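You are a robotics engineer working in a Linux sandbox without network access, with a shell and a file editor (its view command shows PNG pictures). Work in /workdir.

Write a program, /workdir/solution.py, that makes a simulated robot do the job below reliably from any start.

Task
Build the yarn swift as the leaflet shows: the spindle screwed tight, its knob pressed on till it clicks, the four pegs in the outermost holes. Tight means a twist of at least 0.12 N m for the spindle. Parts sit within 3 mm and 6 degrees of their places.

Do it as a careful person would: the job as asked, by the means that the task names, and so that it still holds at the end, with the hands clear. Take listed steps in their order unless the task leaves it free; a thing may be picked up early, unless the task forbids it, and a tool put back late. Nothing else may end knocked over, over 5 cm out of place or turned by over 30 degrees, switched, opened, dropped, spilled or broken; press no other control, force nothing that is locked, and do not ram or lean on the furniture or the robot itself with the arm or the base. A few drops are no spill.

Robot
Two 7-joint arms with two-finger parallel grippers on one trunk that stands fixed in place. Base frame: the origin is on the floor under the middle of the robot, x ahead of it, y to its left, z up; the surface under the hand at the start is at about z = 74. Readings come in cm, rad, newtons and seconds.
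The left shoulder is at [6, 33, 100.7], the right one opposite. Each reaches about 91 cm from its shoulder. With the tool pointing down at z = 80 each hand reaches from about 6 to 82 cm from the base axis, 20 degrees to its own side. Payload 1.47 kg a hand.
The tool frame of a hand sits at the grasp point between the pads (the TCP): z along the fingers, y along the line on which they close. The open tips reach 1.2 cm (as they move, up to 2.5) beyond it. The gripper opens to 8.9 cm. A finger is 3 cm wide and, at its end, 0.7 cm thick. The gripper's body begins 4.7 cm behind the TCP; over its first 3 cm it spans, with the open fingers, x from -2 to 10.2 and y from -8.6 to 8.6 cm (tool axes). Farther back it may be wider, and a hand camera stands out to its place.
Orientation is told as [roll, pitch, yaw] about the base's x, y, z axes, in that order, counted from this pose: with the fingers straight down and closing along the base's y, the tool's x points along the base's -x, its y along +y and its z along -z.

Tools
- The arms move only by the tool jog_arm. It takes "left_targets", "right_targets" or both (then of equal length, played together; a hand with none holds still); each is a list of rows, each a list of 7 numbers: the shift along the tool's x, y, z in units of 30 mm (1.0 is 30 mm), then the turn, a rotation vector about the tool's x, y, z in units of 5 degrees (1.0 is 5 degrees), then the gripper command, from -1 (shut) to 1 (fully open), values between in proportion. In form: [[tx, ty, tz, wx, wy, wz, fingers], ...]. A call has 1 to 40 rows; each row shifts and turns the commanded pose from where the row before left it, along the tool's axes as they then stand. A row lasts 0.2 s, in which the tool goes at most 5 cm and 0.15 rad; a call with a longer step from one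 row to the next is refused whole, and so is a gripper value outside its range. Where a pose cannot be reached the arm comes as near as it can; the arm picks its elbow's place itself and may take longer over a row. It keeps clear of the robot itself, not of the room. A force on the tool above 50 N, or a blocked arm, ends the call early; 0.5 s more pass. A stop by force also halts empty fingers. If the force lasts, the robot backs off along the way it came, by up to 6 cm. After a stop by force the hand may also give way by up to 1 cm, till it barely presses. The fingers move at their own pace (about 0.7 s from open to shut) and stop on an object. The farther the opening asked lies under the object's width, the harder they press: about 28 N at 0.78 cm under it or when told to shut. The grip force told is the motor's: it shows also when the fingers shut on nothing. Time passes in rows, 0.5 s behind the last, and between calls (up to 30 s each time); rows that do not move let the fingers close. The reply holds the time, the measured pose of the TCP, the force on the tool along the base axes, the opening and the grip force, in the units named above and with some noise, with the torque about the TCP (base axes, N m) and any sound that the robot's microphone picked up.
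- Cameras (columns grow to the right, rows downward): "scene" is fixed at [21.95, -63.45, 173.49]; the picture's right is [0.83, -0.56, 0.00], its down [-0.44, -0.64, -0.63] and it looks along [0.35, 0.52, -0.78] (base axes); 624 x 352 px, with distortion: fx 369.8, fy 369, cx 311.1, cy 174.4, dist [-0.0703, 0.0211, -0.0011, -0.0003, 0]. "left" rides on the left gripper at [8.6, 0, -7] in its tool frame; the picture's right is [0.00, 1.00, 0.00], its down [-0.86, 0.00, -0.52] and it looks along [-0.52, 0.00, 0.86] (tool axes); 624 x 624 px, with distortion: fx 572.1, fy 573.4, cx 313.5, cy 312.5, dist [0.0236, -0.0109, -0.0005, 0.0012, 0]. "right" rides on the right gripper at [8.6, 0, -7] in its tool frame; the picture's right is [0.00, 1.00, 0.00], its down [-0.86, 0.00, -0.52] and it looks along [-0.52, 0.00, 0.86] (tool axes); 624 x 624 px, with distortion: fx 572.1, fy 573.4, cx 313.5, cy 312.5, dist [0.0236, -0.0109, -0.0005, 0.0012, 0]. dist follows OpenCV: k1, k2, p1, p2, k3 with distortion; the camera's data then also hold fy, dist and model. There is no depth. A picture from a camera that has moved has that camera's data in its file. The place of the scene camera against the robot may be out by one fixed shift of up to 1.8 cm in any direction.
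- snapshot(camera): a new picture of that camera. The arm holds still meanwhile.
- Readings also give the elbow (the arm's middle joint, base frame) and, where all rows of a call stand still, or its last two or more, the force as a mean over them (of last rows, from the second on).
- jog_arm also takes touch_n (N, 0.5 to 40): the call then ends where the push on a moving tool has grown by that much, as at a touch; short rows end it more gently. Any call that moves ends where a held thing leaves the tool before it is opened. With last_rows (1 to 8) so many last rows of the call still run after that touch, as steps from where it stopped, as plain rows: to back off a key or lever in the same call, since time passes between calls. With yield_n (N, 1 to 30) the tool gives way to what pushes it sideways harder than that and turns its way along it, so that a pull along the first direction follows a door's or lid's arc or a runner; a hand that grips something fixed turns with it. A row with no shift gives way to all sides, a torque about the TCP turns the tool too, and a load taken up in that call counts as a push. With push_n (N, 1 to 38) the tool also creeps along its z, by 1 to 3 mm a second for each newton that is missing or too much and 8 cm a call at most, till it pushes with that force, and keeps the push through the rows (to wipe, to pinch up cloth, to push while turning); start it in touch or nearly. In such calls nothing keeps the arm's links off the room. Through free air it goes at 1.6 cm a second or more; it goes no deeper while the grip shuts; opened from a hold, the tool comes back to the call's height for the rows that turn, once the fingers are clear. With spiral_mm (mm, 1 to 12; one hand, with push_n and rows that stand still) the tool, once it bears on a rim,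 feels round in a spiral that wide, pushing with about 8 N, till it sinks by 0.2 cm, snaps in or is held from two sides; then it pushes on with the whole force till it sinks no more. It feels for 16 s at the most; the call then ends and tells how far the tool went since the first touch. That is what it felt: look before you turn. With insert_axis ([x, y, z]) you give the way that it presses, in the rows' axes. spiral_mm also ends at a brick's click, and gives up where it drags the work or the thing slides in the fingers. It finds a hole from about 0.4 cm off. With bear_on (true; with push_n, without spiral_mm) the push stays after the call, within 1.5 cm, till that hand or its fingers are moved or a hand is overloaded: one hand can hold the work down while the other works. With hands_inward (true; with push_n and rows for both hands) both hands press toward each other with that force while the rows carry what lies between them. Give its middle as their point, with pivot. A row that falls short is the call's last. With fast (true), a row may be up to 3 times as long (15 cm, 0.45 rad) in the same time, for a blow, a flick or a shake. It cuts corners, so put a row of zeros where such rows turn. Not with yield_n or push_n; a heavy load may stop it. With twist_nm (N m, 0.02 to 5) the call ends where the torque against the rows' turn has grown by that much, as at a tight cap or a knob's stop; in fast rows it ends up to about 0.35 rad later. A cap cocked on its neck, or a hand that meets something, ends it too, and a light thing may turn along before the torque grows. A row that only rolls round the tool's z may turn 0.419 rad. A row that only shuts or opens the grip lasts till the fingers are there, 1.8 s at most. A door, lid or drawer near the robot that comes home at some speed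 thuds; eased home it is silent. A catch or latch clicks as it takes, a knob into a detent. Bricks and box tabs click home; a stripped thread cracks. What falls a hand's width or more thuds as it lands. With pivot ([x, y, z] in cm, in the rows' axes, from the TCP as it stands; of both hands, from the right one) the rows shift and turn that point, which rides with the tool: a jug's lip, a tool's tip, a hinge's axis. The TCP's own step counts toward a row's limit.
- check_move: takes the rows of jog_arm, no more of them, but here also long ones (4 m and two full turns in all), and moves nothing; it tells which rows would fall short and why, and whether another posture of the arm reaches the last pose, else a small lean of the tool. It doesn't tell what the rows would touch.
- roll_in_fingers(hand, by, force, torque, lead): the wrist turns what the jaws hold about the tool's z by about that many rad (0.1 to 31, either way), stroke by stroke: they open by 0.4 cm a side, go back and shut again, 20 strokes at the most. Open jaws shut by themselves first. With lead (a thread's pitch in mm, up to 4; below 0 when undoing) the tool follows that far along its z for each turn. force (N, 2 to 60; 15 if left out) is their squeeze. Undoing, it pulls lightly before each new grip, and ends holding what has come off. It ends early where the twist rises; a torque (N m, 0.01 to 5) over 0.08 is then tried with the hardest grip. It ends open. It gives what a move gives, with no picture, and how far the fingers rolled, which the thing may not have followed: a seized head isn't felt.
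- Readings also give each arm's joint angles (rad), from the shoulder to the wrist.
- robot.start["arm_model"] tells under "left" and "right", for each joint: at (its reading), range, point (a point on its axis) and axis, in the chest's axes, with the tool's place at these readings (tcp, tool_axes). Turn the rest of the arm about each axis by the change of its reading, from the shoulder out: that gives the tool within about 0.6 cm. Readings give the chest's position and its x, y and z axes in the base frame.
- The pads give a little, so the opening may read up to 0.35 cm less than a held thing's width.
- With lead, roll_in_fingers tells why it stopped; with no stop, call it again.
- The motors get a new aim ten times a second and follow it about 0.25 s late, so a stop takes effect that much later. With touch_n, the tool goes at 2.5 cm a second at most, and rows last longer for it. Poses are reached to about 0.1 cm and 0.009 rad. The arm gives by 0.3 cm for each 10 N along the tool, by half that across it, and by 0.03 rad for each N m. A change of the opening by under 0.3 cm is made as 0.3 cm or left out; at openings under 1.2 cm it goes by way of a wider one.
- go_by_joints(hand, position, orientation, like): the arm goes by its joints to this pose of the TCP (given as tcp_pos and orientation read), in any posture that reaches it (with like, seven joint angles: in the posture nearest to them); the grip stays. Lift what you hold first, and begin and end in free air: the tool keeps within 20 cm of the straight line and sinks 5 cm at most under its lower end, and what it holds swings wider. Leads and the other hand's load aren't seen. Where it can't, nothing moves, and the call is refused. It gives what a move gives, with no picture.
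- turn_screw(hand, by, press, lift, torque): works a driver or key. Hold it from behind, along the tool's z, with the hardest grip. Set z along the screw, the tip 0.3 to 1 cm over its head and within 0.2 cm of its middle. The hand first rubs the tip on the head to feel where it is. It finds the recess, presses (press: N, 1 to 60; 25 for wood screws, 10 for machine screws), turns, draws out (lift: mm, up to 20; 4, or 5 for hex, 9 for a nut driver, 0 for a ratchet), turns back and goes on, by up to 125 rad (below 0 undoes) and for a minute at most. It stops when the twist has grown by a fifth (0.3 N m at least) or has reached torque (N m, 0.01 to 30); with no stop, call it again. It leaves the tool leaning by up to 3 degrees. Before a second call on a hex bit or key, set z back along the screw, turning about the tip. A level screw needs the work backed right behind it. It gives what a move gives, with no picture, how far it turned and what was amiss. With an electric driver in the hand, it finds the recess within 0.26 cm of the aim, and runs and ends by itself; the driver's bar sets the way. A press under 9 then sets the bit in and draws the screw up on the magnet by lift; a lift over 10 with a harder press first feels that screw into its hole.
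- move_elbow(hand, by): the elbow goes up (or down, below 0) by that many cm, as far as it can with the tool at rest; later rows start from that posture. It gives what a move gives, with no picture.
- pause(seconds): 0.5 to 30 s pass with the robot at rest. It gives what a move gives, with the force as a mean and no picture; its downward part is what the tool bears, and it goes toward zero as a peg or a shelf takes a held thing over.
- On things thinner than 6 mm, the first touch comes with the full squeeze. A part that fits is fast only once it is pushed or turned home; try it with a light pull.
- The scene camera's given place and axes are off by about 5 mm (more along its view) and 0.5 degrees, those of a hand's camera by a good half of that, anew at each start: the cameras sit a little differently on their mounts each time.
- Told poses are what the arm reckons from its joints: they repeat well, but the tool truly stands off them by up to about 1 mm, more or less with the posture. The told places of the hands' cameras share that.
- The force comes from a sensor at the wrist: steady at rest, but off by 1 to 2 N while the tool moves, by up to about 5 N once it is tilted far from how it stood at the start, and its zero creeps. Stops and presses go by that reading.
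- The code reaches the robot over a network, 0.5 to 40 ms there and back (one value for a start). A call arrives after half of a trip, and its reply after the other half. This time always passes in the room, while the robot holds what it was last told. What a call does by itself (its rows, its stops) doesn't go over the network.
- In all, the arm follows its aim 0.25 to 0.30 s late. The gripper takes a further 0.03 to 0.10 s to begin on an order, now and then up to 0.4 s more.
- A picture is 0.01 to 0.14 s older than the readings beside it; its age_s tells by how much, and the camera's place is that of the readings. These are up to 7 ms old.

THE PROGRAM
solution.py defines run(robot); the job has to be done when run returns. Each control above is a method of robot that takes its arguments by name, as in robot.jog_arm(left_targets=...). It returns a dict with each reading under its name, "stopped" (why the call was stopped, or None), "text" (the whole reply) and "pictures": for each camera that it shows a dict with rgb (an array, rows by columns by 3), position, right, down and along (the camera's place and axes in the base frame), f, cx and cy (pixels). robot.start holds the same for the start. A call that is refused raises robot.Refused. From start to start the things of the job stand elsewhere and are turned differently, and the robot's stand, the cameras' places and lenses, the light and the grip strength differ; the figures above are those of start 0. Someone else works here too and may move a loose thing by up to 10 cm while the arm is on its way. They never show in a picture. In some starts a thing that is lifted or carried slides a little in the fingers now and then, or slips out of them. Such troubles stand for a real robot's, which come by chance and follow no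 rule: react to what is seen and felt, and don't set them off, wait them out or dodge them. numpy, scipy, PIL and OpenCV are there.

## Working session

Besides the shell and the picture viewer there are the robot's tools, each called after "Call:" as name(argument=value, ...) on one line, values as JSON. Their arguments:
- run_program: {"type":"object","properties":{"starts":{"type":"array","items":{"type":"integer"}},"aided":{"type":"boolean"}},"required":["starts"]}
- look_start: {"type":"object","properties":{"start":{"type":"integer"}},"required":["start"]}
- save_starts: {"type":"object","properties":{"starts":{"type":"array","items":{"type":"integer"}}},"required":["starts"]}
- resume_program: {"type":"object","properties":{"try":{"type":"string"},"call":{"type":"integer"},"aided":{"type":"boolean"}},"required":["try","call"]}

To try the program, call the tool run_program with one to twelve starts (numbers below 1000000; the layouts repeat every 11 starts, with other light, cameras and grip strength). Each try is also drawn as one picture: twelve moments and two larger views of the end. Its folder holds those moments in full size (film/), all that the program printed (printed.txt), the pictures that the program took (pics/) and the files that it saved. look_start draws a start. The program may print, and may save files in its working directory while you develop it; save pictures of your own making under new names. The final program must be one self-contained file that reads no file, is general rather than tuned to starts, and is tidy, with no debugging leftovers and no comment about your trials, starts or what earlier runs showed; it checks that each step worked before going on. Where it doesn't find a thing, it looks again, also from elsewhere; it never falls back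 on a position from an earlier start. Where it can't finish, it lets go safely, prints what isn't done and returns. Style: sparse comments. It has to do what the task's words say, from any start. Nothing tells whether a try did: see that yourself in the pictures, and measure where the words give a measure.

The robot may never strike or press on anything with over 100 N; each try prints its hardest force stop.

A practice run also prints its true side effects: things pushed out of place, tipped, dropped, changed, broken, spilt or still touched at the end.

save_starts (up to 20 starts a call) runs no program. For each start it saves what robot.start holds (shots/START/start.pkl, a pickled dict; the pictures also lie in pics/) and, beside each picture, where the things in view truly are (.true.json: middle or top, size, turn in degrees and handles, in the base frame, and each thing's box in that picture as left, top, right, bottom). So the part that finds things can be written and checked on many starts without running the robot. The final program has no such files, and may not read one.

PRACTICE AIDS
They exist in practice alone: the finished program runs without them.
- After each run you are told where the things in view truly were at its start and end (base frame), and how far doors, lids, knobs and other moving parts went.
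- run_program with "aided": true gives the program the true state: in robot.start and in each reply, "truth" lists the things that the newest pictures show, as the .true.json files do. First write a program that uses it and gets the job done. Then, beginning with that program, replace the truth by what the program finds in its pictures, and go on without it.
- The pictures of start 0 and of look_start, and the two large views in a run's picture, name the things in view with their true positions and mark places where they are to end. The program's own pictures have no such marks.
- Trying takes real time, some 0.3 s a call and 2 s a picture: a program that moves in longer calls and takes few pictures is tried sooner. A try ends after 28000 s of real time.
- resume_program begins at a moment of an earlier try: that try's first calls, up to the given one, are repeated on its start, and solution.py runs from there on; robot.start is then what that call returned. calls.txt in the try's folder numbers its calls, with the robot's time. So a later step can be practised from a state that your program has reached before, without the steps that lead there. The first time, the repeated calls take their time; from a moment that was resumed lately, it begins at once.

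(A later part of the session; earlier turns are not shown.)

Call:
run_program(starts=[58,59,60,61,62,63,64,65,66,67,68], aided=true)

```text
start 58: the program ran to its end; ended at 1345 s after 712 calls; force stops 0; side effects: none; picture: runs/034_start58/film.png
truly, at the start (base frame, cm): cross foot middle [62.5, 35.0, 76.1], turned -90.0 degrees; glide washer middle [66.9, -13.9, 75.7], turned 107.0 degrees; blue swift arm middle [52.5, 29.5, 75.8], turned -90.0 degrees; white swift arm middle [43.3, -14.3, 75.6], turned 34.0 degrees; hub disc middle [81.1, -20.9, 75.3], turned 108.0 degrees; skein peg middle [80.3, -8.7, 79.7], turned -96.0 degrees; skein peg middle [70.3, -23.8, 79.7], turned 68.0 degrees; skein peg middle [68.0, -30.0, 76.0], turned -89.0 degrees; skein peg middle [79.3, -29.1, 79.7], turned -177.0 degrees; crank pin middle [67.4, 47.6, 78.0], turned 19.0 degrees; crank grip middle [75.2, 38.0, 76.7], turned 2.0 degrees; spindle middle [76.7, 4.3, 76.1], turned 47.0 degrees; spindle knob middle [68.6, -36.7, 75.2], turned 128.0 degrees; swift foot middle [65.0, 7.0, 76.1], turned -90.0 degrees; swift work board middle [65.0, 7.0, 75.4], turned -90.0 degrees
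truly, at the end (base frame, cm): cross foot middle [64.8, 6.8, 76.1], turned -179.0 degrees; blue swift arm middle [64.8, 6.7, 80.2], turned -43.0 degrees; white swift arm middle [64.8, 6.7, 80.2], turned -135.0 degrees; hub disc middle [64.8, 6.8, 81.5], turned 158.0 degrees; skein peg middle [75.7, 17.8, 84.3], turned -79.0 degrees; skein peg middle [53.9, -4.2, 84.3], turned 101.0 degrees; skein peg middle [53.5, 17.4, 84.3], turned 155.0 degrees; skein peg middle [76.1, -3.9, 84.3], turned -147.0 degrees; crank pin middle [60.5, 2.5, 82.6], turned 5.0 degrees; crank grip middle [60.5, 2.5, 83.7], turned -92.0 degrees; spindle knob middle [64.8, 6.8, 83.2], turned 50.0 degrees
Trying again: dropped on purpose.
Trying again: the crank grip left the fingers.
The yarn swift is built.
calls 712 real 2290 cpu 157

start 59: the program ran to its end; ended at 1192 s after 612 calls; force stops 0; side effects: none; picture: runs/034_start59/film.png
truly, at the start (base frame, cm): cross foot middle [62.5, 30.0, 76.1], turned -90.0 degrees; glide washer middle [69.9, -18.3, 75.3], turned -22.0 degrees; blue swift arm middle [52.5, 24.5, 75.8], turned -90.0 degrees; white swift arm middle [43.2, -21.9, 75.4], turned 71.0 degrees; hub disc middle [81.2, -31.9, 75.3], turned 7.0 degrees; skein peg middle [70.6, -9.6, 79.7], turned -134.0 degrees; skein peg middle [64.5, -24.1, 80.3], turned 148.0 degrees; skein peg middle [82.6, -25.9, 78.8], turned -44.0 degrees; skein peg middle [75.6, -39.5, 78.8], turned 20.0 degrees; crank pin middle [68.0, 28.5, 78.0], turned 124.0 degrees; crank grip middle [78.8, 27.5, 76.7], turned -41.0 degrees; spindle middle [77.5, -0.1, 76.2], turned 144.0 degrees; spindle knob middle [68.7, -28.5, 76.1], turned -86.0 degrees; swift foot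 middle [65.0, 2.0, 76.1], turned -90.0 degrees; swift work board middle [65.0, 2.0, 75.4], turned -90.0 degrees
truly, at the end (base frame, cm): cross foot middle [65.0, 2.0, 76.1], turned 0.0 degrees; blue swift arm middle [65.1, 2.0, 80.2], turned -46.0 degrees; white swift arm middle [65.1, 2.0, 80.2], turned -135.0 degrees; hub disc middle [65.0, 2.0, 81.5], turned 175.0 degrees; skein peg middle [76.1, 12.9, 84.3], turned -132.0 degrees; skein peg middle [54.1, -9.0, 84.3], turned 171.0 degrees; skein peg middle [54.3, 13.1, 84.3], turned -5.0 degrees; skein peg middle [75.9, -9.1, 84.3], turned 42.0 degrees; crank pin middle [60.9, -2.3, 82.6], turned 100.0 degrees; crank grip middle [60.9, -2.4, 83.7], turned -65.0 degrees; spindle knob middle [65.0, 1.9, 83.2], turned -136.0 degrees
Trying again: dropped on purpose.
Trying again: dropped on purpose.
The yarn swift is built.
calls 612 real 1996 cpu 120

start 60: the program ran to its end; ended at 1223 s after 617 calls; force stops 0; side effects: none; picture: runs/034_start60/film.png
truly, at the start (base frame, cm): cross foot middle [62.5, 40.0, 76.1], turned -90.0 degrees; glide washer middle [71.0, 7.9, 75.3], turned -9.0 degrees; blue swift arm middle [52.5, 34.5, 75.8], turned -90.0 degrees; white swift arm middle [49.2, -12.8, 75.8], turned -114.0 degrees; hub disc middle [65.4, -12.6, 75.6], turned -35.0 degrees; skein peg middle [78.0, 19.6, 79.7], turned 52.0 degrees; skein peg middle [60.6, -28.7, 79.7], turned 124.0 degrees; skein peg middle [79.9, -19.4, 79.7], turned 180.0 degrees; skein peg middle [77.5, -34.2, 75.1], turned 11.0 degrees; crank pin middle [81.0, 52.0, 78.0], turned -172.0 degrees; crank grip middle [68.6, 49.8, 76.7], turned -146.0 degrees; spindle middle [71.7, 20.1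, 76.1], turned -21.0 degrees; spindle knob middle [70.2, -22.6, 76.1], turned -60.0 degrees; swift foot middle [65.0, 12.0, 76.1], turned -90.0 degrees; swift work board middle [65.0, 12.0, 75.4], turned -90.0 degrees
truly, at the end (base frame, cm): cross foot middle [65.0, 12.4, 76.1], turned -179.0 degrees; blue swift arm middle [65.0, 12.4, 80.2], turned 138.0 degrees; white swift arm middle [65.0, 12.4, 80.2], turned -133.0 degrees; hub disc middle [65.1, 12.3, 81.5], turned -70.0 degrees; skein peg middle [75.5, 23.9, 84.3], turned 63.0 degrees; skein peg middle [54.5, 1.0, 84.3], turned -31.0 degrees; skein peg middle [53.6, 22.8, 84.3], turned -149.0 degrees; skein peg middle [76.4, 2.0, 84.3], turned 129.0 degrees; crank pin middle [61.0, 8.1, 82.6], turned 154.0 degrees; crank grip middle [61.0, 8.1, 83.7], turned 174.0 degrees; spindle knob middle [65.0, 12.4, 83.2], turned -104.0 degrees
Trying again: dropped on purpose.
Trying again: dropped on purpose.
Trying again: there is no room to set the peg down.
The yarn swift is built.
calls 617 real 2047 cpu 149

start 61: the program ran to its end; ended at 1513 s after 790 calls; force stops 0; side effects: none; picture: runs/034_start61/film.png
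truly, at the start (base frame, cm): cross foot middle [62.5, 25.0, 76.1], turned -90.0 degrees; glide washer middle [72.6, 4.0, 75.3], turned 91.0 degrees; blue swift arm middle [52.5, 19.5, 75.8], turned -90.0 degrees; white swift arm middle [57.2, -42.4, 75.8], turned -95.0 degrees; hub disc middle [70.6, -28.0, 75.3], turned -9.0 degrees; skein peg middle [74.3, -3.1, 79.7], turned 101.0 degrees; skein peg middle [64.8, -23.3, 76.2], turned -13.0 degrees; skein peg middle [81.6, -27.3, 79.7], turned 1.0 degrees; skein peg middle [82.6, -43.4, 78.8], turned -15.0 degrees; crank pin middle [73.0, 40.3, 77.1], turned -8.0 degrees; crank grip middle [66.7, 27.7, 76.7], turned -175.0 degrees; spindle middle [72.6, -9.5, 76.1], turned -64.0 degrees; spindle knob middle [66.9, -42.2, 76.1], turned 17.0 degrees; swift foot middle [65.0, -3.0, 76.1], turned -90.0 degrees; swift work board middle [65.0, -3.0, 75.4], turned -90.0 degrees
truly, at the end (base frame, cm): cross foot middle [65.3, -3.0, 76.1], turned 178.0 degrees; glide washer middle [65.3, -3.0, 78.9], turned 97.0 degrees; blue swift arm middle [65.3, -3.1, 80.2], turned -47.0 degrees; white swift arm middle [65.3, -3.1, 80.2], turned -138.0 degrees; hub disc middle [65.3, -3.1, 81.5], turned -2.0 degrees; skein peg middle [53.7, -13.3, 84.3], turned 6.0 degrees; crank pin middle [60.8, -7.1, 82.6], turned -30.0 degrees; crank grip middle [60.8, -7.2, 83.7], turned 180.0 degrees; spindle knob middle [65.3, -3.0, 83.2], turned 67.0 degrees
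Trying again: there is no room to set the spindle down.
Trying again: dropped on purpose.
Trying again: dropped on purpose.
The yarn swift is built.
calls 790 real 2629 cpu 162

start 62: the program ran to its end; ended at 1154 s after 612 calls; force stops 0; side effects: none; picture: runs/034_start62/film.png
truly, at the start (base frame, cm): cross foot middle [66.6, 53.2, 76.0], turned -137.0 degrees; glide washer middle [61.6, -4.1, 75.8], turned 147.0 degrees; blue swift arm middle [52.5, 34.5, 75.8], turned -90.0 degrees; white swift arm middle [52.5, -10.5, 75.8], turned -90.0 degrees; hub disc middle [81.9, -25.3, 75.3], turned 146.0 degrees; skein peg middle [73.6, -2.2, 79.7], turned -179.0 degrees; skein peg middle [60.9, -19.1, 79.7], turned 11.0 degrees; skein peg middle [81.4, -18.1, 79.7], turned 100.0 degrees; skein peg middle [71.4, -16.3, 79.7], turned -10.0 degrees; crank pin middle [67.4, 36.0, 78.0], turned 155.0 degrees; crank grip middle [72.1, 37.3, 76.7], turned -74.0 degrees; spindle middle [69.8, 29.5, 76.2], turned -97.0 degrees; spindle knob middle [63.8, -27.6, 76.1], turned -7.0 degrees; swift foot middle [65.0, 12.0, 76.1], turned -90.0 degrees; swift work board middle [65.0, 12.0, 75.4], turned -90.0 degrees
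truly, at the end (base frame, cm): cross foot middle [65.1, 12.1, 76.1], turned -178.0 degrees; blue swift arm middle [65.0, 12.1, 80.2], turned 136.0 degrees; white swift arm middle [65.0, 12.1, 80.2], turned -134.0 degrees; hub disc middle [65.1, 12.1, 81.5], turned 165.0 degrees; skein peg middle [75.8, 23.2, 84.3], turned 167.0 degrees; skein peg middle [54.2, 0.9, 84.3], turned 3.0 degrees; skein peg middle [53.9, 22.9, 84.3], turned 138.0 degrees; skein peg middle [76.2, 1.4, 84.3], turned 14.0 degrees; crank pin middle [60.8, 7.7, 82.6], turned 143.0 degrees; crank grip middle [60.9, 7.7, 83.7], turned -93.0 degrees; spindle knob middle [65.1, 12.1, 83.2], turned 15.0 degrees
Trying again: dropped on purpose.
Trying again: the peg left the fingers.
The yarn swift is built.
calls 612 real 2045 cpu 132

start 63: the program ran to its end; ended at 2431 s after 1038 calls; force stops 0; side effects: none; picture: runs/034_start63/film.png
truly, at the start (base frame, cm): cross foot middle [62.5, 40.0, 76.1], turned -90.0 degrees; glide washer middle [72.3, 6.4, 75.3], turned -111.0 degrees; blue swift arm middle [52.5, 34.5, 75.8], turned -90.0 degrees; white swift arm middle [48.4, -12.2, 75.8], turned 94.0 degrees; hub disc middle [80.7, -25.0, 75.3], turned 133.0 degrees; skein peg middle [69.1, -1.7, 77.0], turned -10.0 degrees; skein peg middle [70.6, -14.9, 79.7], turned -85.0 degrees; skein peg middle [83.0, -18.3, 78.8], turned -52.0 degrees; skein peg middle [71.2, -23.0, 79.7], turned 120.0 degrees; crank pin middle [69.7, 52.3, 78.0], turned 108.0 degrees; crank grip middle [70.4, 44.0, 76.7], turned -47.0 degrees; spindle middle [71.7, 29.1, 76.1], turned -133.0 degrees; spindle knob middle [79.2, -12.1, 76.1], turned 137.0 degrees; swift foot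 middle [65.0, 12.0, 76.1], turned -90.0 degrees; swift work board middle [65.0, 12.0, 75.4], turned -90.0 degrees
truly, at the end (base frame, cm): cross foot middle [64.9, 11.8, 76.1], turned 180.0 degrees; blue swift arm middle [65.0, 11.8, 80.2], turned 135.0 degrees; white swift arm middle [65.0, 11.8, 80.2], turned -136.0 degrees; hub disc middle [65.0, 11.8, 81.5], turned 161.0 degrees; skein peg middle [54.1, 22.8, 84.3], turned -86.0 degrees; skein peg middle [76.2, 22.5, 84.3], turned -62.0 degrees; skein peg middle [75.9, 0.8, 84.3], turned 36.0 degrees; skein peg middle [53.7, 1.1, 84.3], turned 148.0 degrees; crank pin middle [60.6, 7.7, 82.6], turned 43.0 degrees; crank grip middle [60.6, 7.7, 83.7], turned 160.0 degrees; spindle knob middle [65.0, 11.8, 83.2], turned -180.0 degrees
Trying again: the spindle is nowhere to be seen.
Trying again: dropped on purpose.
Trying again: the peg left the fingers.
Trying again: the peg left the fingers.
Trying again: the peg left the fingers.
Trying again: the crank pin left the fingers.
Trying again: dropped on purpose.
The yarn swift is built.
calls 1038 real 4033 cpu 698

start 64: the program ran to its end; ended at 3466 s after 1276 calls; force stops 0; side effects: none; picture: runs/034_start64/film.png
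truly, at the start (base frame, cm): cross foot middle [62.5, 25.0, 76.1], turned -90.0 degrees; glide washer middle [69.0, -20.5, 75.3], turned 114.0 degrees; blue swift arm middle [52.5, 19.5, 75.8], turned -90.0 degrees; white swift arm middle [48.4, -28.5, 75.8], turned -56.0 degrees; hub disc middle [82.3, -30.6, 75.2], turned -140.0 degrees; skein peg middle [75.2, 3.9, 79.7], turned 154.0 degrees; skein peg middle [62.0, -34.1, 79.7], turned -82.0 degrees; skein peg middle [79.2, -37.9, 79.7], turned -93.0 degrees; skein peg middle [70.7, -40.6, 79.7], turned -159.0 degrees; crank pin middle [77.3, 35.4, 78.0], turned 174.0 degrees; crank grip middle [68.7, 27.0, 76.7], turned 67.0 degrees; spindle middle [69.5, 12.3, 76.1], turned 106.0 degrees; spindle knob middle [71.3, -27.1, 76.1], turned 19.0 degrees; swift foot middle [65.0, -3.0, 76.1], turned -90.0 degrees
truly, at the end (base frame, cm): cross foot middle [64.9, -2.9, 76.1], turned 0.0 degrees; blue swift arm middle [64.9, -2.8, 80.2], turned -44.0 degrees; white swift arm middle [64.9, -2.8, 80.2], turned -135.0 degrees; hub disc middle [64.9, -2.9, 81.5], turned -91.0 degrees; skein peg middle [75.8, 8.2, 84.3], turned 146.0 degrees; skein peg middle [54.0, -13.8, 84.3], turned -4.0 degrees; skein peg middle [53.8, 8.0, 84.3], turned -55.0 degrees; skein peg middle [76.0, -13.6, 84.3], turned -137.0 degrees; crank pin middle [60.5, -2.8, 80.4], turned 107.0 degrees; spindle knob middle [64.9, -2.9, 83.2], turned 50.0 degrees; swift foot middle [64.9, -2.9, 76.1], turned -90.0 degrees; swift work board middle [65.0, -3.0, 75.4], turned -90.0 degrees
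Trying again: the fingers did not close on the washer as planned.
Trying again: dropped on purpose.
Trying again: dropped on purpose.
Trying again: the crank pin is nowhere to be seen.
Trying again: the crank pin is nowhere to be seen.
Trying again: the crank pin is nowhere to be seen.
Traceback (most recent call last):
  File "solution.py", line 2331, in run
    try: _run(_Robot(robot))
         ~~~~^^^^^^^^^^^^^^^
  File "solution.py", line 2240, in run
    builder.build()
    ~~~~~~~~~~~~~^^
  File "solution.py", line 2100, in build
    self.assemble()
    ~~~~~~~~~~~~~^^
  File "solution.py", line 2105, in assemble
    self.mount(self.missing[0])
    ~~~~~~~~~~^^^^^^^^^^^^^^^^^
  File "solution.py", line 2121, in mount
    self.bring(thing, [self.places[thing]])
    ~~~~~~~~~~^^^^^^^^^^^^^^^^^^^^^^^^^^^^^
  File "solution.py", line 2286, in f
    try: r = old(*a, **k)
             ~~~^^^^^^^^^
  File "solution.py", line 1984, in bring
    self.insist(step)
    ~~~~~~~~~~~^^^^^^
  File "solution.py", line 1790, in insist
    self.recover()
    ~~~~~~~~~~~~^^
  File "solution.py", line 2285, in f
    x = before and before(*a, **k)
                   ~~~~~~^^^^^^^^^
  File "solution.py", line 2328, in <lambda>
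    _wrap(Builder, 'recover', lambda c: time.time() - _S['t0'] > 5400 and 1 / 0)
                                                                          ~~^~~
ZeroDivisionError: division by zero

calls 1276 real 5420 cpu 1454

start 65: the program ran to its end; ended at 1513 s after 781 calls; force stops 0; side effects: none; picture: runs/034_start65/film.png
truly, at the start (base frame, cm): cross foot middle [62.5, 35.0, 76.1], turned -90.0 degrees; glide washer middle [78.4, -2.6, 75.3], turned 71.0 degrees; blue swift arm middle [52.5, 29.5, 75.8], turned -90.0 degrees; white swift arm middle [52.5, -15.5, 75.8], turned -90.0 degrees; hub disc middle [65.4, -24.2, 75.3], turned 10.0 degrees; skein peg middle [69.8, -1.7, 79.7], turned -79.0 degrees; skein peg middle [71.7, -33.0, 79.7], turned -27.0 degrees; skein peg middle [70.3, -25.6, 79.7], turned -78.0 degrees; skein peg middle [64.1, -15.8, 79.7], turned -99.0 degrees; crank pin middle [72.1, 36.8, 78.0], turned -159.0 degrees; crank grip middle [70.0, 44.6, 76.7], turned 57.0 degrees; spindle middle [77.4, 22.3, 76.2], turned 140.0 degrees; spindle knob middle [68.2, -18.3, 76.1], turned 86.0 degrees; swift foot middle [65.0, 7.0, 76.1], turned -90.0 degrees; swift work board middle [65.0, 7.0, 75.4], turned -90.0 degrees
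truly, at the end (base frame, cm): cross foot middle [64.9, 6.8, 76.1], turned -177.0 degrees; blue swift arm middle [64.9, 6.8, 80.2], turned -43.0 degrees; white swift arm middle [64.9, 6.8, 80.2], turned -131.0 degrees; hub disc middle [64.9, 6.7, 81.5], turned 89.0 degrees; skein peg middle [53.4, 17.2, 84.3], turned -58.0 degrees; skein peg middle [76.3, -3.7, 84.3], turned 2.0 degrees; skein peg middle [54.6, -4.9, 84.3], turned 62.0 degrees; skein peg middle [75.1, 18.4, 84.3], turned -26.0 degrees; crank pin middle [60.9, 2.2, 82.6], turned 154.0 degrees; crank grip middle [60.9, 2.2, 83.7], turned 3.0 degrees; spindle knob middle [64.9, 6.8, 83.2], turned 74.0 degrees
Trying again: dropped on purpose.
Trying again: dropped on purpose.
Trying again: there is no room to set the peg down.
The yarn swift is built.
calls 781 real 2485 cpu 172

start 66: the program ran to its end; ended at 1508 s after 732 calls; force stops 0; side effects: none; picture: runs/034_start66/film.png
truly, at the start (base frame, cm): cross foot middle [64.6, 30.6, 76.1], turned 80.0 degrees; glide washer middle [62.8, -19.2, 75.8], turned -37.0 degrees; blue swift arm middle [52.5, 19.5, 75.8], turned -90.0 degrees; white swift arm middle [52.0, -23.1, 75.8], turned 72.0 degrees; hub disc middle [68.7, -31.4, 75.3], turned 74.0 degrees; skein peg middle [78.9, -3.6, 79.7], turned -43.0 degrees; skein peg middle [70.0, -25.3, 79.7], turned 75.0 degrees; skein peg middle [79.0, -29.3, 79.7], turned 5.0 degrees; skein peg middle [68.4, -40.6, 79.7], turned -117.0 degrees; crank pin middle [74.4, 36.6, 78.0], turned 73.0 degrees; crank grip middle [78.8, 40.9, 75.8], turned 77.0 degrees; spindle middle [71.0, 9.8, 76.2], turned -13.0 degrees; spindle knob middle [62.5, -48.7, 75.2], turned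 168.0 degrees; swift foot middle [65.0, -3.0, 76.1], turned -90.0 degrees
truly, at the end (base frame, cm): cross foot middle [65.1, -3.1, 76.1], turned 0.0 degrees; glide washer middle [65.0, -3.1, 78.9], turned -83.0 degrees; blue swift arm middle [65.2, -3.0, 80.2], turned -45.0 degrees; white swift arm middle [65.2, -3.0, 80.2], turned -133.0 degrees; hub disc middle [65.1, -3.1, 81.5], turned 75.0 degrees; skein peg middle [76.2, -13.9, 84.3], turned 57.0 degrees; skein peg middle [54.5, -14.3, 84.3], turned -147.0 degrees; crank pin middle [61.1, -7.3, 82.6], turned 1.0 degrees; crank grip middle [61.1, -7.3, 83.7], turned 11.0 degrees; spindle knob middle [65.1, -3.1, 83.2], turned 92.0 degrees
Trying again: dropped on purpose.
Trying again: dropped on purpose.
The yarn swift is built.
calls 732 real 2433 cpu 199

start 67: the program ran to its end; ended at 4582 s after 1632 calls; force stops 0; side effects: none; picture: runs/034_start67/film.png
truly, at the start (base frame, cm): cross foot middle [62.5, 25.0, 76.1], turned -90.0 degrees; glide washer middle [75.1, -9.1, 75.3], turned -67.0 degrees; blue swift arm middle [52.5, 19.5, 75.8], turned -90.0 degrees; white swift arm middle [52.5, -25.5, 75.8], turned -90.0 degrees; hub disc middle [69.8, -34.3, 75.3], turned -147.0 degrees; skein peg middle [70.6, -21.2, 79.7], turned 99.0 degrees; skein peg middle [64.0, -25.3, 76.1], turned -1.0 degrees; skein peg middle [68.0, -26.3, 79.7], turned -89.0 degrees; skein peg middle [68.9, -42.8, 79.7], turned -48.0 degrees; crank pin middle [70.7, 33.8, 78.0], turned -105.0 degrees; crank grip middle [67.2, 28.8, 76.7], turned 107.0 degrees; spindle middle [71.4, 6.6, 76.1], turned -176.0 degrees; spindle knob middle [81.1, -36.8, 76.1], turned -1.0 degrees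; swift foot middle [65.0, -3.0, 76.1], turned -90.0 degrees; swift work board middle [65.0, -3.0, 75.4], turned -90.0 degrees
truly, at the end (base frame, cm): cross foot middle [64.8, -3.5, 76.1], turned -178.0 degrees; glide washer middle [64.9, -3.6, 78.9], turned -89.0 degrees; blue swift arm middle [64.8, -3.5, 80.2], turned -55.0 degrees; white swift arm middle [64.8, -3.5, 80.2], turned -144.0 degrees; hub disc middle [64.9, -3.5, 81.5], turned -96.0 degrees; crank pin middle [70.7, 33.8, 78.0], turned -105.0 degrees; crank grip middle [67.2, 28.8, 76.7], turned 107.0 degrees; spindle middle [64.9, -3.5, 79.2], turned -174.0 degrees; swift foot middle [64.9, -3.5, 76.1], turned -88.0 degrees; swift work board middle [65.0, -3.0, 75.4], turned -90.0 degrees; swift leaflet middle [93.4, 4.5, 87.3], turned -91.0 degrees
Trying again: dropped on purpose.
Trying again: a step failed time and again.
Trying again: the knob is nowhere to be seen.
Trying again: the knob is nowhere to be seen.
  self.assemble()
    ~~~~~~~~~~~~~^^
  File "solution.py", line 2105, in assemble
    self.mount(self.missing[0])
    ~~~~~~~~~~^^^^^^^^^^^^^^^^^
  File "solution.py", line 2118, in mount
    self.insist(self.press)
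    ~~~~~~~~~~~^^^^^^^^^^^^
  File "solution.py", line 1791, in insist
    if step():
       ~~~~^^
  File "solution.py", line 2286, in f
    try: r = old(*a, **k)
             ~~~^^^^^^^^^
  File "solution.py", line 2181, in press
    self.bring(knob, [Station(self.spindle, Pose([0, 0, 6.85]), 0.85)])
    ~~~~~~~~~~^^^^^^^^^^^^^^^^^^^^^^^^^^^^^^^^^^^^^^^^^^^^^^^^^^^^^^^^^
  File "solution.py", line 2286, in f
    try: r = old(*a, **k)
             ~~~^^^^^^^^^
  File "solution.py", line 1984, in bring
    self.insist(step)
    ~~~~~~~~~~~^^^^^^
  File "solution.py", line 1790, in insist
    self.recover()
    ~~~~~~~~~~~~^^
  File "solution.py", line 2285, in f
    x = before and before(*a, **k)
                   ~~~~~~^^^^^^^^^
  File "solution.py", line 2328, in <lambda>
    _wrap(Builder, 'recover', lambda c: time.time() - _S['t0'] > 5400 and 1 / 0)
                                                                          ~~^~~
ZeroDivisionError: division by zero

calls 1632 real 5494 cpu 706

start 68: the program ran to its end; ended at 1212 s after 626 calls; force stops 0; side effects: none; picture: runs/034_start68/film.png
truly, at the start (base frame, cm): cross foot middle [62.3, 31.7, 76.1], turned 101.0 degrees; glide washer middle [74.4, -11.0, 75.3], turned -132.0 degrees; blue swift arm middle [52.5, 19.5, 75.8], turned -90.0 degrees; white swift arm middle [56.5, -43.9, 75.7], turned 85.0 degrees; hub disc middle [65.4, -41.7, 75.3], turned -39.0 degrees; skein peg middle [65.4, 11.6, 79.7], turned -93.0 degrees; skein peg middle [80.7, -44.8, 78.8], turned -120.0 degrees; skein peg middle [64.4, -36.2, 79.7], turned -141.0 degrees; skein peg middle [87.5, -33.4, 75.1], turned 115.0 degrees; crank pin middle [70.4, 29.2, 78.0], turned -114.0 degrees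; crank grip middle [81.2, 25.6, 76.7], turned 38.0 degrees; spindle middle [73.8, 11.8, 76.1], turned -106.0 degrees; spindle knob middle [68.4, -26.3, 76.1], turned -174.0 degrees; swift foot middle [65.0, -3.0, 76.1], turned -90.0 degrees; swift work board middle [65.0, -3.0, 75.4], turned -90.0 degrees
truly, at the end (base frame, cm): cross foot middle [65.0, -3.3, 76.1], turned 176.0 degrees; glide washer middle [65.1, -3.3, 78.9], turned -120.0 degrees; blue swift arm middle [65.1, -3.2, 80.2], turned -49.0 degrees; white swift arm middle [65.1, -3.3, 80.2], turned -140.0 degrees; hub disc middle [65.0, -3.3, 81.5], turned 86.0 degrees; skein peg middle [77.0, 6.8, 84.3], turned -94.0 degrees; skein peg middle [75.2, -15.0, 84.3], turned -112.0 degrees; skein peg middle [53.3, -13.3, 84.3], turned -126.0 degrees; skein peg middle [55.0, 8.5, 84.3], turned 105.0 degrees; crank pin middle [60.5, -7.2, 82.6], turned -171.0 degrees; crank grip middle [60.4, -7.2, 83.7], turned -2.0 degrees; spindle knob middle [65.1, -3.2, 83.2], turned -153.0 degrees
Trying again: the spindle left the fingers.
Trying again: dropped on purpose.
Trying again: dropped on purpose.
The yarn swift is built.
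calls 626 real 2105 cpu 141
```

```bash
cd /workdir; python3 dev/sum.py 034_start64 034_start67 034_start63 | cut -c1-260 | grep -v -E '^\s|^Trace|^Zero|^$'
```

```text
== 034_start64
#50 375s   hold cross foot mid [ 0.01 -0.01  0.23] origin [-0.   -0.01  0.23] rot [-0.1 -0.9 -0.1] q0.69  |err [-0.01 -0.06 -0.08] tilt 0.8/2 dyaw 0.4
#52 380s   hold cross foot mid [0.01 0.   0.31] origin [-0.12  0.    0.3 ] rot [-0.  -6.3  0. ] q0.66  |err [ 0.02 -0.02  0.03] tilt 7.3/6 dyaw 0.0
#163 TROUBLE in grip : the fingers did not close on the washer as planned
#167 LOSE washer [ 69.05 -20.3 75.32]
#167 FOUND washer [ 74.09 -15.38 75.38] tilt 2 q0.77
#280 LOSE peg [ 70.76 -40.45 79.69]
#284 FOUND peg [ 70.82 -40.43 79.7 ] tilt 0 q0.73
#284 LOSE peg [ 70.82 -40.43 79.7 ]
#284 EXAMINED [ 71.35 -26.9 76.05] |err [ 0.05 0.2 -0.05] tilt 0.0/0
#290 FOUND peg [ 70.78 -40.42 79.69] tilt 0 q0.69
#292 LOSE peg [ 70.78 -40.42 79.69]
#296 FOUND peg [ 70.83 -40.42 79.69] tilt 0 q0.72
#296 LOSE peg [ 70.83 -40.42 79.69]
#296 EXAMINED [ 71.34 -26.88 76.05] |err [ 0.04 0.22 -0.05] tilt 0.0/0
#302 FOUND peg [ 70.77 -40.42 79.7 ] tilt 0 q0.68
#304 LOSE peg [ 70.77 -40.42 79.7 ]
#308 FOUND peg [ 70.82 -40.42 79.7 ] tilt 0 q0.74
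#308 LOSE peg [ 70.82 -40.42 79.7 ]
#308 EXAMINED [ 71.33 -26.88 76.04] |err [ 0.03 0.22 -0.06] tilt 0.0/0
#314 FOUND peg [ 70.78 -40.43 79.69] tilt 0 q0.65
#322 EXAMINED [ 71.34 -26.89 76.04] |err [ 0.04 0.21 -0.06] tilt 0.0/0
#398 TEXT heard: thud
#398 LOSE peg [ 53.23 -18.87 87.53]
#404 FOUND peg [ 53.39 -18.8 79.68] tilt 1 q0.84
#535 LOSE crank pin [60.54 -2.74 86.38]
#562 FOUND crank pin [ 82.02 -24.77 79.07] tilt 150 q0.45
#566 LOSE crank pin [ 82.02 -24.77 79.07]
#592 FOUND crank pin [ 82.61 -26.15 77. ] tilt 148 q0.45
#596 LOSE crank pin [ 82.61 -26.15 77. ]
#622 FOUND crank pin [ 82.74 -29.16 76.22] tilt 146 q0.42
#626 LOSE crank pin [ 82.74 -29.16 76.22]
#652 FOUND crank pin [ 82.76 -27.16 75.15] tilt 105 q0.39
#656 LOSE crank pin [ 82.76 -27.16 75.15]
#682 FOUND crank pin [ 82.77 -29.04 76.16] tilt 145 q0.44
#686 LOSE crank pin [ 82.77 -29.04 76.16]
#712 FOUND crank pin [ 82.43 -26.24 76.14] tilt 65 q0.31
#716 LOSE crank pin [ 82.43 -26.24 76.14]
#742 FOUND crank pin [ 82.11 -30.95 79.3 ] tilt 147 q0.45
#746 LOSE crank pin [ 82.11 -30.95 79.3 ]
#772 FOUND crank pin [ 82.93 -25.22 78.2 ] tilt 150 q0.33
#776 LOSE crank pin [ 82.93 -25.22 78.2 ]
#802 FOUND crank pin [ 82.24 -23.55 77.95] tilt 21 q0.36
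#806 LOSE crank pin [ 82.24 -23.55 77.95]
#832 FOUND crank pin [ 81.99 -31.37 79.39] tilt 46 q0.34
#836 LOSE crank pin [ 81.99 -31.37 79.39]
== 034_start67
#96 LOSE spindle [42.57 -3.1 75.4 ]
#96 FOUND spindle [42.18 -2.69 74.8 ] tilt 101 q0.60
#219 983s   hold washer mid [ 0.1  -0.    0.08] origin [ 0.08 -0.    0.07] rot [ 0.  -3.5  0. ] q0.77  |err [-0.04 -0.18 -0.09] tilt 3.3/0
#240 1053s   hold blue arm mid [ 0.11 -0.01  0.24] origin [ 0.09 -0.    0.23] rot [-0.1 -1.5 -0.1] q0.69  |err [ 0.12  0.02 -0.  ] tilt 1.0/2 dyaw -0.
#297 EXAMINED [ 80.96 -37.02 76.03] |err [-0.14 -0.22 -0.07] tilt 0.0/0
#311 LOSE knob [60.18 -4.19 86.47]
#319 FOUND knob [60.09 -4.34 78.44] tilt 0 q0.76
#325 EXAMINED [59.62 -4.17 78.65] |err [-0.58 0.03 0.15] tilt 95.0/0
#336 LOSE knob [ 48.64 -10.8 78.63]
#343 FOUND knob [60.12 -4.12 78.44] tilt 0 q0.77
#349 EXAMINED [59.58 -4.06 78.66] |err [-0.62 0.14 0.16] tilt 95.0/0
#357 LOSE knob [59.58 -4.06 78.66]
#357 FOUND knob [60.11 -4.16 78.44] tilt 0 q0.78
#364 EXAMINED [59.58 -4.05 78.66] |err [-0.62 0.15 0.16] tilt 95.0/0
#372 LOSE knob [59.58 -4.05 78.66]
#372 FOUND knob [60.11 -4.15 78.45] tilt 0 q0.79
#379 EXAMINED [60.03 -4.31 78.43] |err [-0.17 -0.11 -0.07] tilt 0.0/0
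#392 LOSE knob [49.99 -4.34 78.45]
#399 FOUND knob [59.98 -4.35 78.42] tilt 0 q0.78
#405 EXAMINED [59.61 -4.12 78.66] |err [-0.59 0.08 0.16] tilt 95.0/0
#417 LOSE knob [ 48.66 -10.78 78.63]
#424 FOUND knob [60.12 -4.16 78.43] tilt 0 q0.75
#430 EXAMINED [59.59 -4.05 78.66] |err [-0.61 0.15 0.16] tilt 95.0/0
#438 LOSE knob [59.59 -4.05 78.66]
#438 FOUND knob [60.08 -4.09 78.43] tilt 0 q0.80
#445 EXAMINED [59.6 -4.08 78.65] |err [-0.6 0.12 0.15] tilt 95.0/0
#459 LOSE knob [ 48.64 -10.76 78.62]
#466 FOUND knob [60.12 -4.16 78.42] tilt 0 q0.75
#472 EXAMINED [59.58 -4.07 78.65] |err [-0.62 0.13 0.15] tilt 95.0/0
#486 LOSE knob [ 48.65 -10.78 78.62]
#493 FOUND knob [60.12 -4.15 78.44] tilt 0 q0.74
#499 EXAMINED [59.6 -4.1 78.64] |err [-0.6 0.1 0.14] tilt 95.0/0
#513 LOSE knob [ 48.64 -10.81 78.62]
#520 FOUND knob [60.12 -4.16 78.43] tilt 0 q0.77
#526 EXAMINED [59.61 -4.07 78.65] |err [-0.59 0.13 0.15] tilt 95.0/0
#539 LOSE knob [ 48.64 -10.79 78.63]
#548 FOUND knob [60.11 -4.17 78.43] tilt 0 q0.76
#554 EXAMINED [59.6 -4.05 78.64] |err [-0.6 0.15 0.14] tilt 95.0/0
#568 LOSE knob [ 48.64 -10.76 78.61]
#575 FOUND knob [60.1 -4.19 78.34] tilt 0 q0.77
#581 EXAMINED [59.56 -4.02 78.66] |err [-0.64 0.18 0.16] tilt 95.0/0
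#589 LOSE knob [59.56 -4.02 78.66]
#589 FOUND knob [60.09 -4.16 78.45] tilt 0 q0.78
#596 EXAMINED [59.59 -4.04 78.66] |err [-0.61 0.16 0.16] tilt 95.0/0
#604 LOSE knob [59.59 -4.04 78.66]
== 034_start63
#80 LOSE spindle [42.59 11.96 75.26]
#107 FOUND spindle [44.14 12.66 78.21] tilt 43 q0.35
#112 LOSE spindle [44.14 12.66 78.21]
#139 FOUND spindle [43.62 12.66 77.05] tilt 40 q0.42
#144 LOSE spindle [43.62 12.66 77.05]
#171 FOUND spindle [45.06 14.78 78.41] tilt 37 q0.35
#176 LOSE spindle [45.06 14.78 78.41]
#176 FOUND spindle [42.64 11.93 75.28] tilt 103 q0.59
#181 LOSE spindle [42.64 11.93 75.28]
#265 TROUBLE in recover : the spindle is nowhere to be seen
#293 FOUND spindle [45.09 13.24 78.72] tilt 21 q0.36
#298 LOSE spindle [45.09 13.24 78.72]
#298 FOUND spindle [42.71 11.91 75.29] tilt 103 q0.57
#335 NOT IN off [ 0.04 -0.2 1.59]
#374 NOT IN off [ 0.19 -0.05 1.62]
#424 LOSE peg [68.99 -1.65 76.99]
#424 FOUND peg [67.69 -3.16 76.01] tilt 92 q0.67
#532 2531s   hold white arm mid [-0.01  0.01  0.25] origin [0.02 0.01 0.25] rot [ 0.   2.2 -0.1] q0.81  |err [ 0.01 -0.09 -0.04] tilt 2.4/2 dyaw 0.1
#571 EXAMINED [ 79.11 -12.12 76.06] |err [-0.09 -0.02 -0.04] tilt 0.0/0
#614 LOSE peg [77.65 20.32 87.49]
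#621 FOUND peg [77.66 20.5 79.68] tilt 1 q0.82
#701 LOSE peg [79.82 -9.69 88.76]
#701 TROUBLE in glide : the peg left the fingers
#709 FOUND peg [ 86.46 -11.23 75.11] tilt 92 q0.79
#720 TEXT heard: thud stopped in row 8 (right hand): the held thing left the tool; the commanded pose is now the measure
#720 LOSE peg [42.5 11.99 84.28]
#720 TROUBLE in glide : the peg left the fingers
#729 FOUND peg [42.75 12.2 75.11] tilt 92 q0.62
#778 3266s   hold peg mid [-0.21 -0.   -0.2 ] origin [-0.21  0.   -0.18] rot [ 0.  -0.3  0. ] q0.45  |err [0.02 0.14 0.34] tilt 92.1/92
#800 LOSE peg [53.79 22.69 86.83]
#800 TROUBLE in glide : the peg left the fingers
#825 FOUND peg [38.69 34.88 75.1 ] tilt 92 q0.59
#884 TEXT heard: thud stopped in row 8 (left hand): the held thing left the tool; the commanded pose is now the measured
#884 LOSE crank pin [70.44 46.16 88.74]
#884 TROUBLE in glide : the crank pin left the fingers
#890 FOUND crank pin [70.13 48.55 77.98] tilt 2 q0.74
#939 TEXT heard: thud
#939 LOSE crank grip [61.82 3.95 89.34]
#946 FOUND crank grip [61.2 3.93 76.71] tilt 0 q0.84
#946 SWIVEL blue arm -24.820241265427715
#1015 SWIVEL blue arm 24.85610484515062
#1029 trued False foot [64.89 11.77 74.9 ] -90.0 facing -90.0 rotor -45.3 []
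#1037 trued True foot [64.93 11.82 74.9 ] -90.0 facing -90.0 rotor -45.2 []
#1038 4033s END pics 256 cpu 698
```

```bash
cd /workdir; python3 dev/sum.py 034_start58 034_start59 034_start60 034_start61 034_start62 034_start65 034_start66 034_start68 | cut -c1-200 | grep -v -E 'EXAMINED|^ cross'
```

```text
== 034_start58
#201 890s   hold blue arm mid [ 0.   -0.01  0.3 ] origin [-0.03 -0.01  0.3 ] rot [-0.  -1.7 -0.3] q0.58  |err [ 0.02 -0.04  0.01] tilt 1.6/2 dyaw 0.7
#305 LOSE knob [42.48 6.96 75.47]
#312 FOUND knob [41.27 6.46 75.15] tilt 0 q0.81
#485 LOSE peg [53.34 14.15 87.32]
#493 FOUND peg [56.44 10.65 77.08] tilt 71 q0.79
#493 SWIVEL blue arm -25.28430389793399
#631 LOSE crank grip [74.8 36.01 87.59]
#631 TROUBLE in glide : the crank grip left the fingers
#637 FOUND crank grip [75.42 38.54 76.71] tilt 1 q0.77
#694 SWIVEL blue arm 24.052412253793914
#703 trued False foot [64.84 6.93 74.91] -88.7 facing -89.9 rotor -43.8 []
#711 trued True foot [64.78 6.9 74.91] -88.7 facing -89.9 rotor -43.2 []
#712 2290s END pics 151 cpu 157
== 034_start59
#60 LOSE spindle [42.46 2.06 75.25]
#60 FOUND spindle [42.64 1.78 74.78] tilt 100 q0.71
#302 LOSE hub disc [66.11 -1.06 84.65]
#310 FOUND hub disc [64.3 -3.86 77.71] tilt 0 q0.77
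#479 LOSE peg [49.47 11.97 87.31]
#487 FOUND peg [47.33 21.22 75.5 ] tilt 84 q0.75
#609 trued True foot [64.98 2.02 74.92] -90.1 facing -89.9 rotor -45.6 []
#612 1996s END pics 119 cpu 120
== 034_start60
#297 LOSE knob [62.68 10.53 85.92]
#305 FOUND knob [62.66 10.48 82.29] tilt 0 q0.69
#387 LOSE peg [55.13 4.72 87.62]
#388 TEXT heard: thud
#395 FOUND peg [50.87 9.09 75.98] tilt 92 q0.72
#481 TROUBLE in leave : there is no room to set the peg down
#481 REFUGE board [42.57 7.23 75.29]
#616 trued True foot [65.05 12.38 74.9 ] -88.7 facing -89.9 rotor -42.4 []
#617 2047s END pics 129 cpu 149
== 034_start61
#96 TROUBLE in leave : there is no room to set the spindle down
#96 REFUGE board [39.87 -5.55 76.16]
#309 LOSE hub disc [64.4 0.97 84.44]
#317 FOUND hub disc [70.08 4.99 75.29] tilt 0 q0.76
#317 SWIVEL blue arm -29.724776840500745
#362 LOSE knob [ 66.91 -42.07 76.04]
#368 FOUND knob [ 58.02 -37.79 76.03] tilt 0 q0.86
#417 LOSE peg [77.53 5.96 86.94]
#425 LOSE crank pin [72.92 40.04 76.58]
#425 FOUND peg [77.38 6.27 79.69] tilt 1 q0.74
#425 FOUND crank pin [72.96 40.37 77.1 ] tilt 0 q0.70
#768 SWIVEL blue arm 27.626508398043793
#779 trued False foot [65.28 -2.9 74.9 ] -91.6 facing -90.0 rotor -47.1 []
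#787 trued True foot [65.27 -2.92 74.9 ] -91.6 facing -90.0 rotor -47.0 []
#790 2629s END pics 147 cpu 162
== 034_start62
#51 385s   hold cross foot mid [-0.04 -0.    0.33] origin [-0.15 -0.    0.32] rot [-0.  -5.4 -0.1] q0.64  |err [ 0.01  0.02 -0.01] tilt 5.5/4 dyaw 0.0
#77 LOSE spindle [69.85 29.49 76.18]
#77 FOUND spindle [69.24 29.54 76.19] tilt 103 q0.80
#263 LOSE knob [58.67 10.78 85.83]
#271 FOUND knob [58.72 10.72 78.45] tilt 0 q0.77
#390 LOSE peg [60.17 -8.5 89.39]
#390 TROUBLE in glide : the peg left the fingers
#398 FOUND peg [ 64.2 -14.37 76.15] tilt 90 q0.85
#430 NOT IN off [-0. -0.19 1.86]
#611 trued True foot [65.1 12.13 74.9 ] -88.6 facing -90.0 rotor -44.1 []
#612 2045s END pics 117 cpu 132
== 034_start65
#66 LOSE spindle [77.4 22.17 76.17]
#66 FOUND spindle [77.75 22.75 76.16] tilt 103 q0.80
#85 LOSE spindle [42.42 6.86 75.21]
#85 FOUND spindle [42.76 6.68 75.28] tilt 103 q0.63
#96 485s   hold spindle mid [-0.01  0.01  0.18] origin [-0.03  0.03  0.19] rot [-0.2 -0.4  0.2] q0.62  |err [-0.06 -0.08 -0.05] tilt 0.2/0
#275 LOSE hub disc [62.03 8.65 86.25]
#283 FOUND hub disc [62. 8.51 81.45] tilt 0 q0.74
#435 LOSE peg [51.36 -6.83 88.01]
#443 FOUND peg [58.02 -2.58 75.99] tilt 92 q0.69
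#500 LOSE peg [ 71.65 -33.09 79.72]
#506 FOUND peg [ 70.14 -41.04 75.09] tilt 92 q0.67
#516 1817s   hold peg mid [-0.19 -0.    0.04] origin [-0.19  0.01  0.04] rot [-0.  -0.  -0.1] q0.81  |err [ 0.04 -0.08 -0.07] tilt 0.2/1
#518 TROUBLE in leave : there is no room to set the peg down
#518 REFUGE board [42.43 2.09 75.29]
#591 TEXT heard: thud
#630 NOT IN off [-0.04 -0.19 1.78]
#706 LOSE peg [72.8 20.01 84.37]
#706 trued True foot [64.83 6.71 74.9 ] -87.4 facing -89.9 rotor -31.1 ['peg']
#715 FOUND peg [46.99 25.47 75.5 ] tilt 85 q0.77
#759 SWIVEL blue arm -11.337624482425696
#770 trued False foot [64.81 6.79 74.9 ] -87.5 facing -89.9 rotor -42.8 []
#778 trued True foot [64.82 6.71 74.9 ] -87.4 facing -89.9 rotor -42.5 []
#781 2485s END pics 156 cpu 172
== 034_start66
#65 LOSE spindle [70.94 9.88 76.2 ]
#65 FOUND spindle [71.08 10.44 76.22] tilt 103 q0.78
#79 LOSE spindle [42.63 -2.97 75.25]
#79 FOUND spindle [42.84 -2.79 75.29] tilt 103 q0.67
#314 LOSE knob [42.62 -3.02 75.4 ]
#321 FOUND knob [41.86 -3.21 75.14] tilt 0 q0.72
#375 LOSE peg [73.24 8.06 88.02]
#376 TEXT heard: thud
#383 FOUND peg [77.31 1.2 76.01] tilt 92 q0.86
#383 SWIVEL blue arm 19.46411620679899
#411 LOSE peg [79.9 2.67 76. ]
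#418 FOUND peg [80.3 2.83 76. ] tilt 92 q0.77
#597 TEXT heard: thud
#597 LOSE crank pin [ 58.41 -10.77 86.12]
#624 FOUND crank pin [ 58.44 -10.82 78. ] tilt 1 q0.64
#712 SWIVEL blue arm -21.01114842905629
#723 trued False foot [65.06 -3.16 74.9 ] -90.0 facing -89.8 rotor -44.8 []
#731 trued True foot [65.17 -3.07 74.9 ] -90.0 facing -89.8 rotor -44.8 []
#732 2433s END pics 162 cpu 199
== 034_start68
#91 TEXT heard: thud stopped in row 6 (right hand): the held thing left the tool; the commanded pose is now the measure
#91 LOSE spindle [42.64 -2.99 89.92]
#91 TROUBLE in glide : the spindle left the fingers
#99 FOUND spindle [47.35 -7.68 75.56] tilt 88 q0.69
#276 LOSE hub disc [67.06 -6.11 85.08]
#284 FOUND hub disc [67.03 -6.16 81.47] tilt 0 q0.78
#433 TEXT heard: thud
#433 LOSE peg [ 71.17 -15.24 88.35]
#441 FOUND peg [ 71.19 -15.25 79.69] tilt 1 q0.83
#625 trued True foot [64.99 -3.31 74.89] -94.0 facing -90.0 rotor -49.4 []
#626 2105s END pics 124 cpu 141
```

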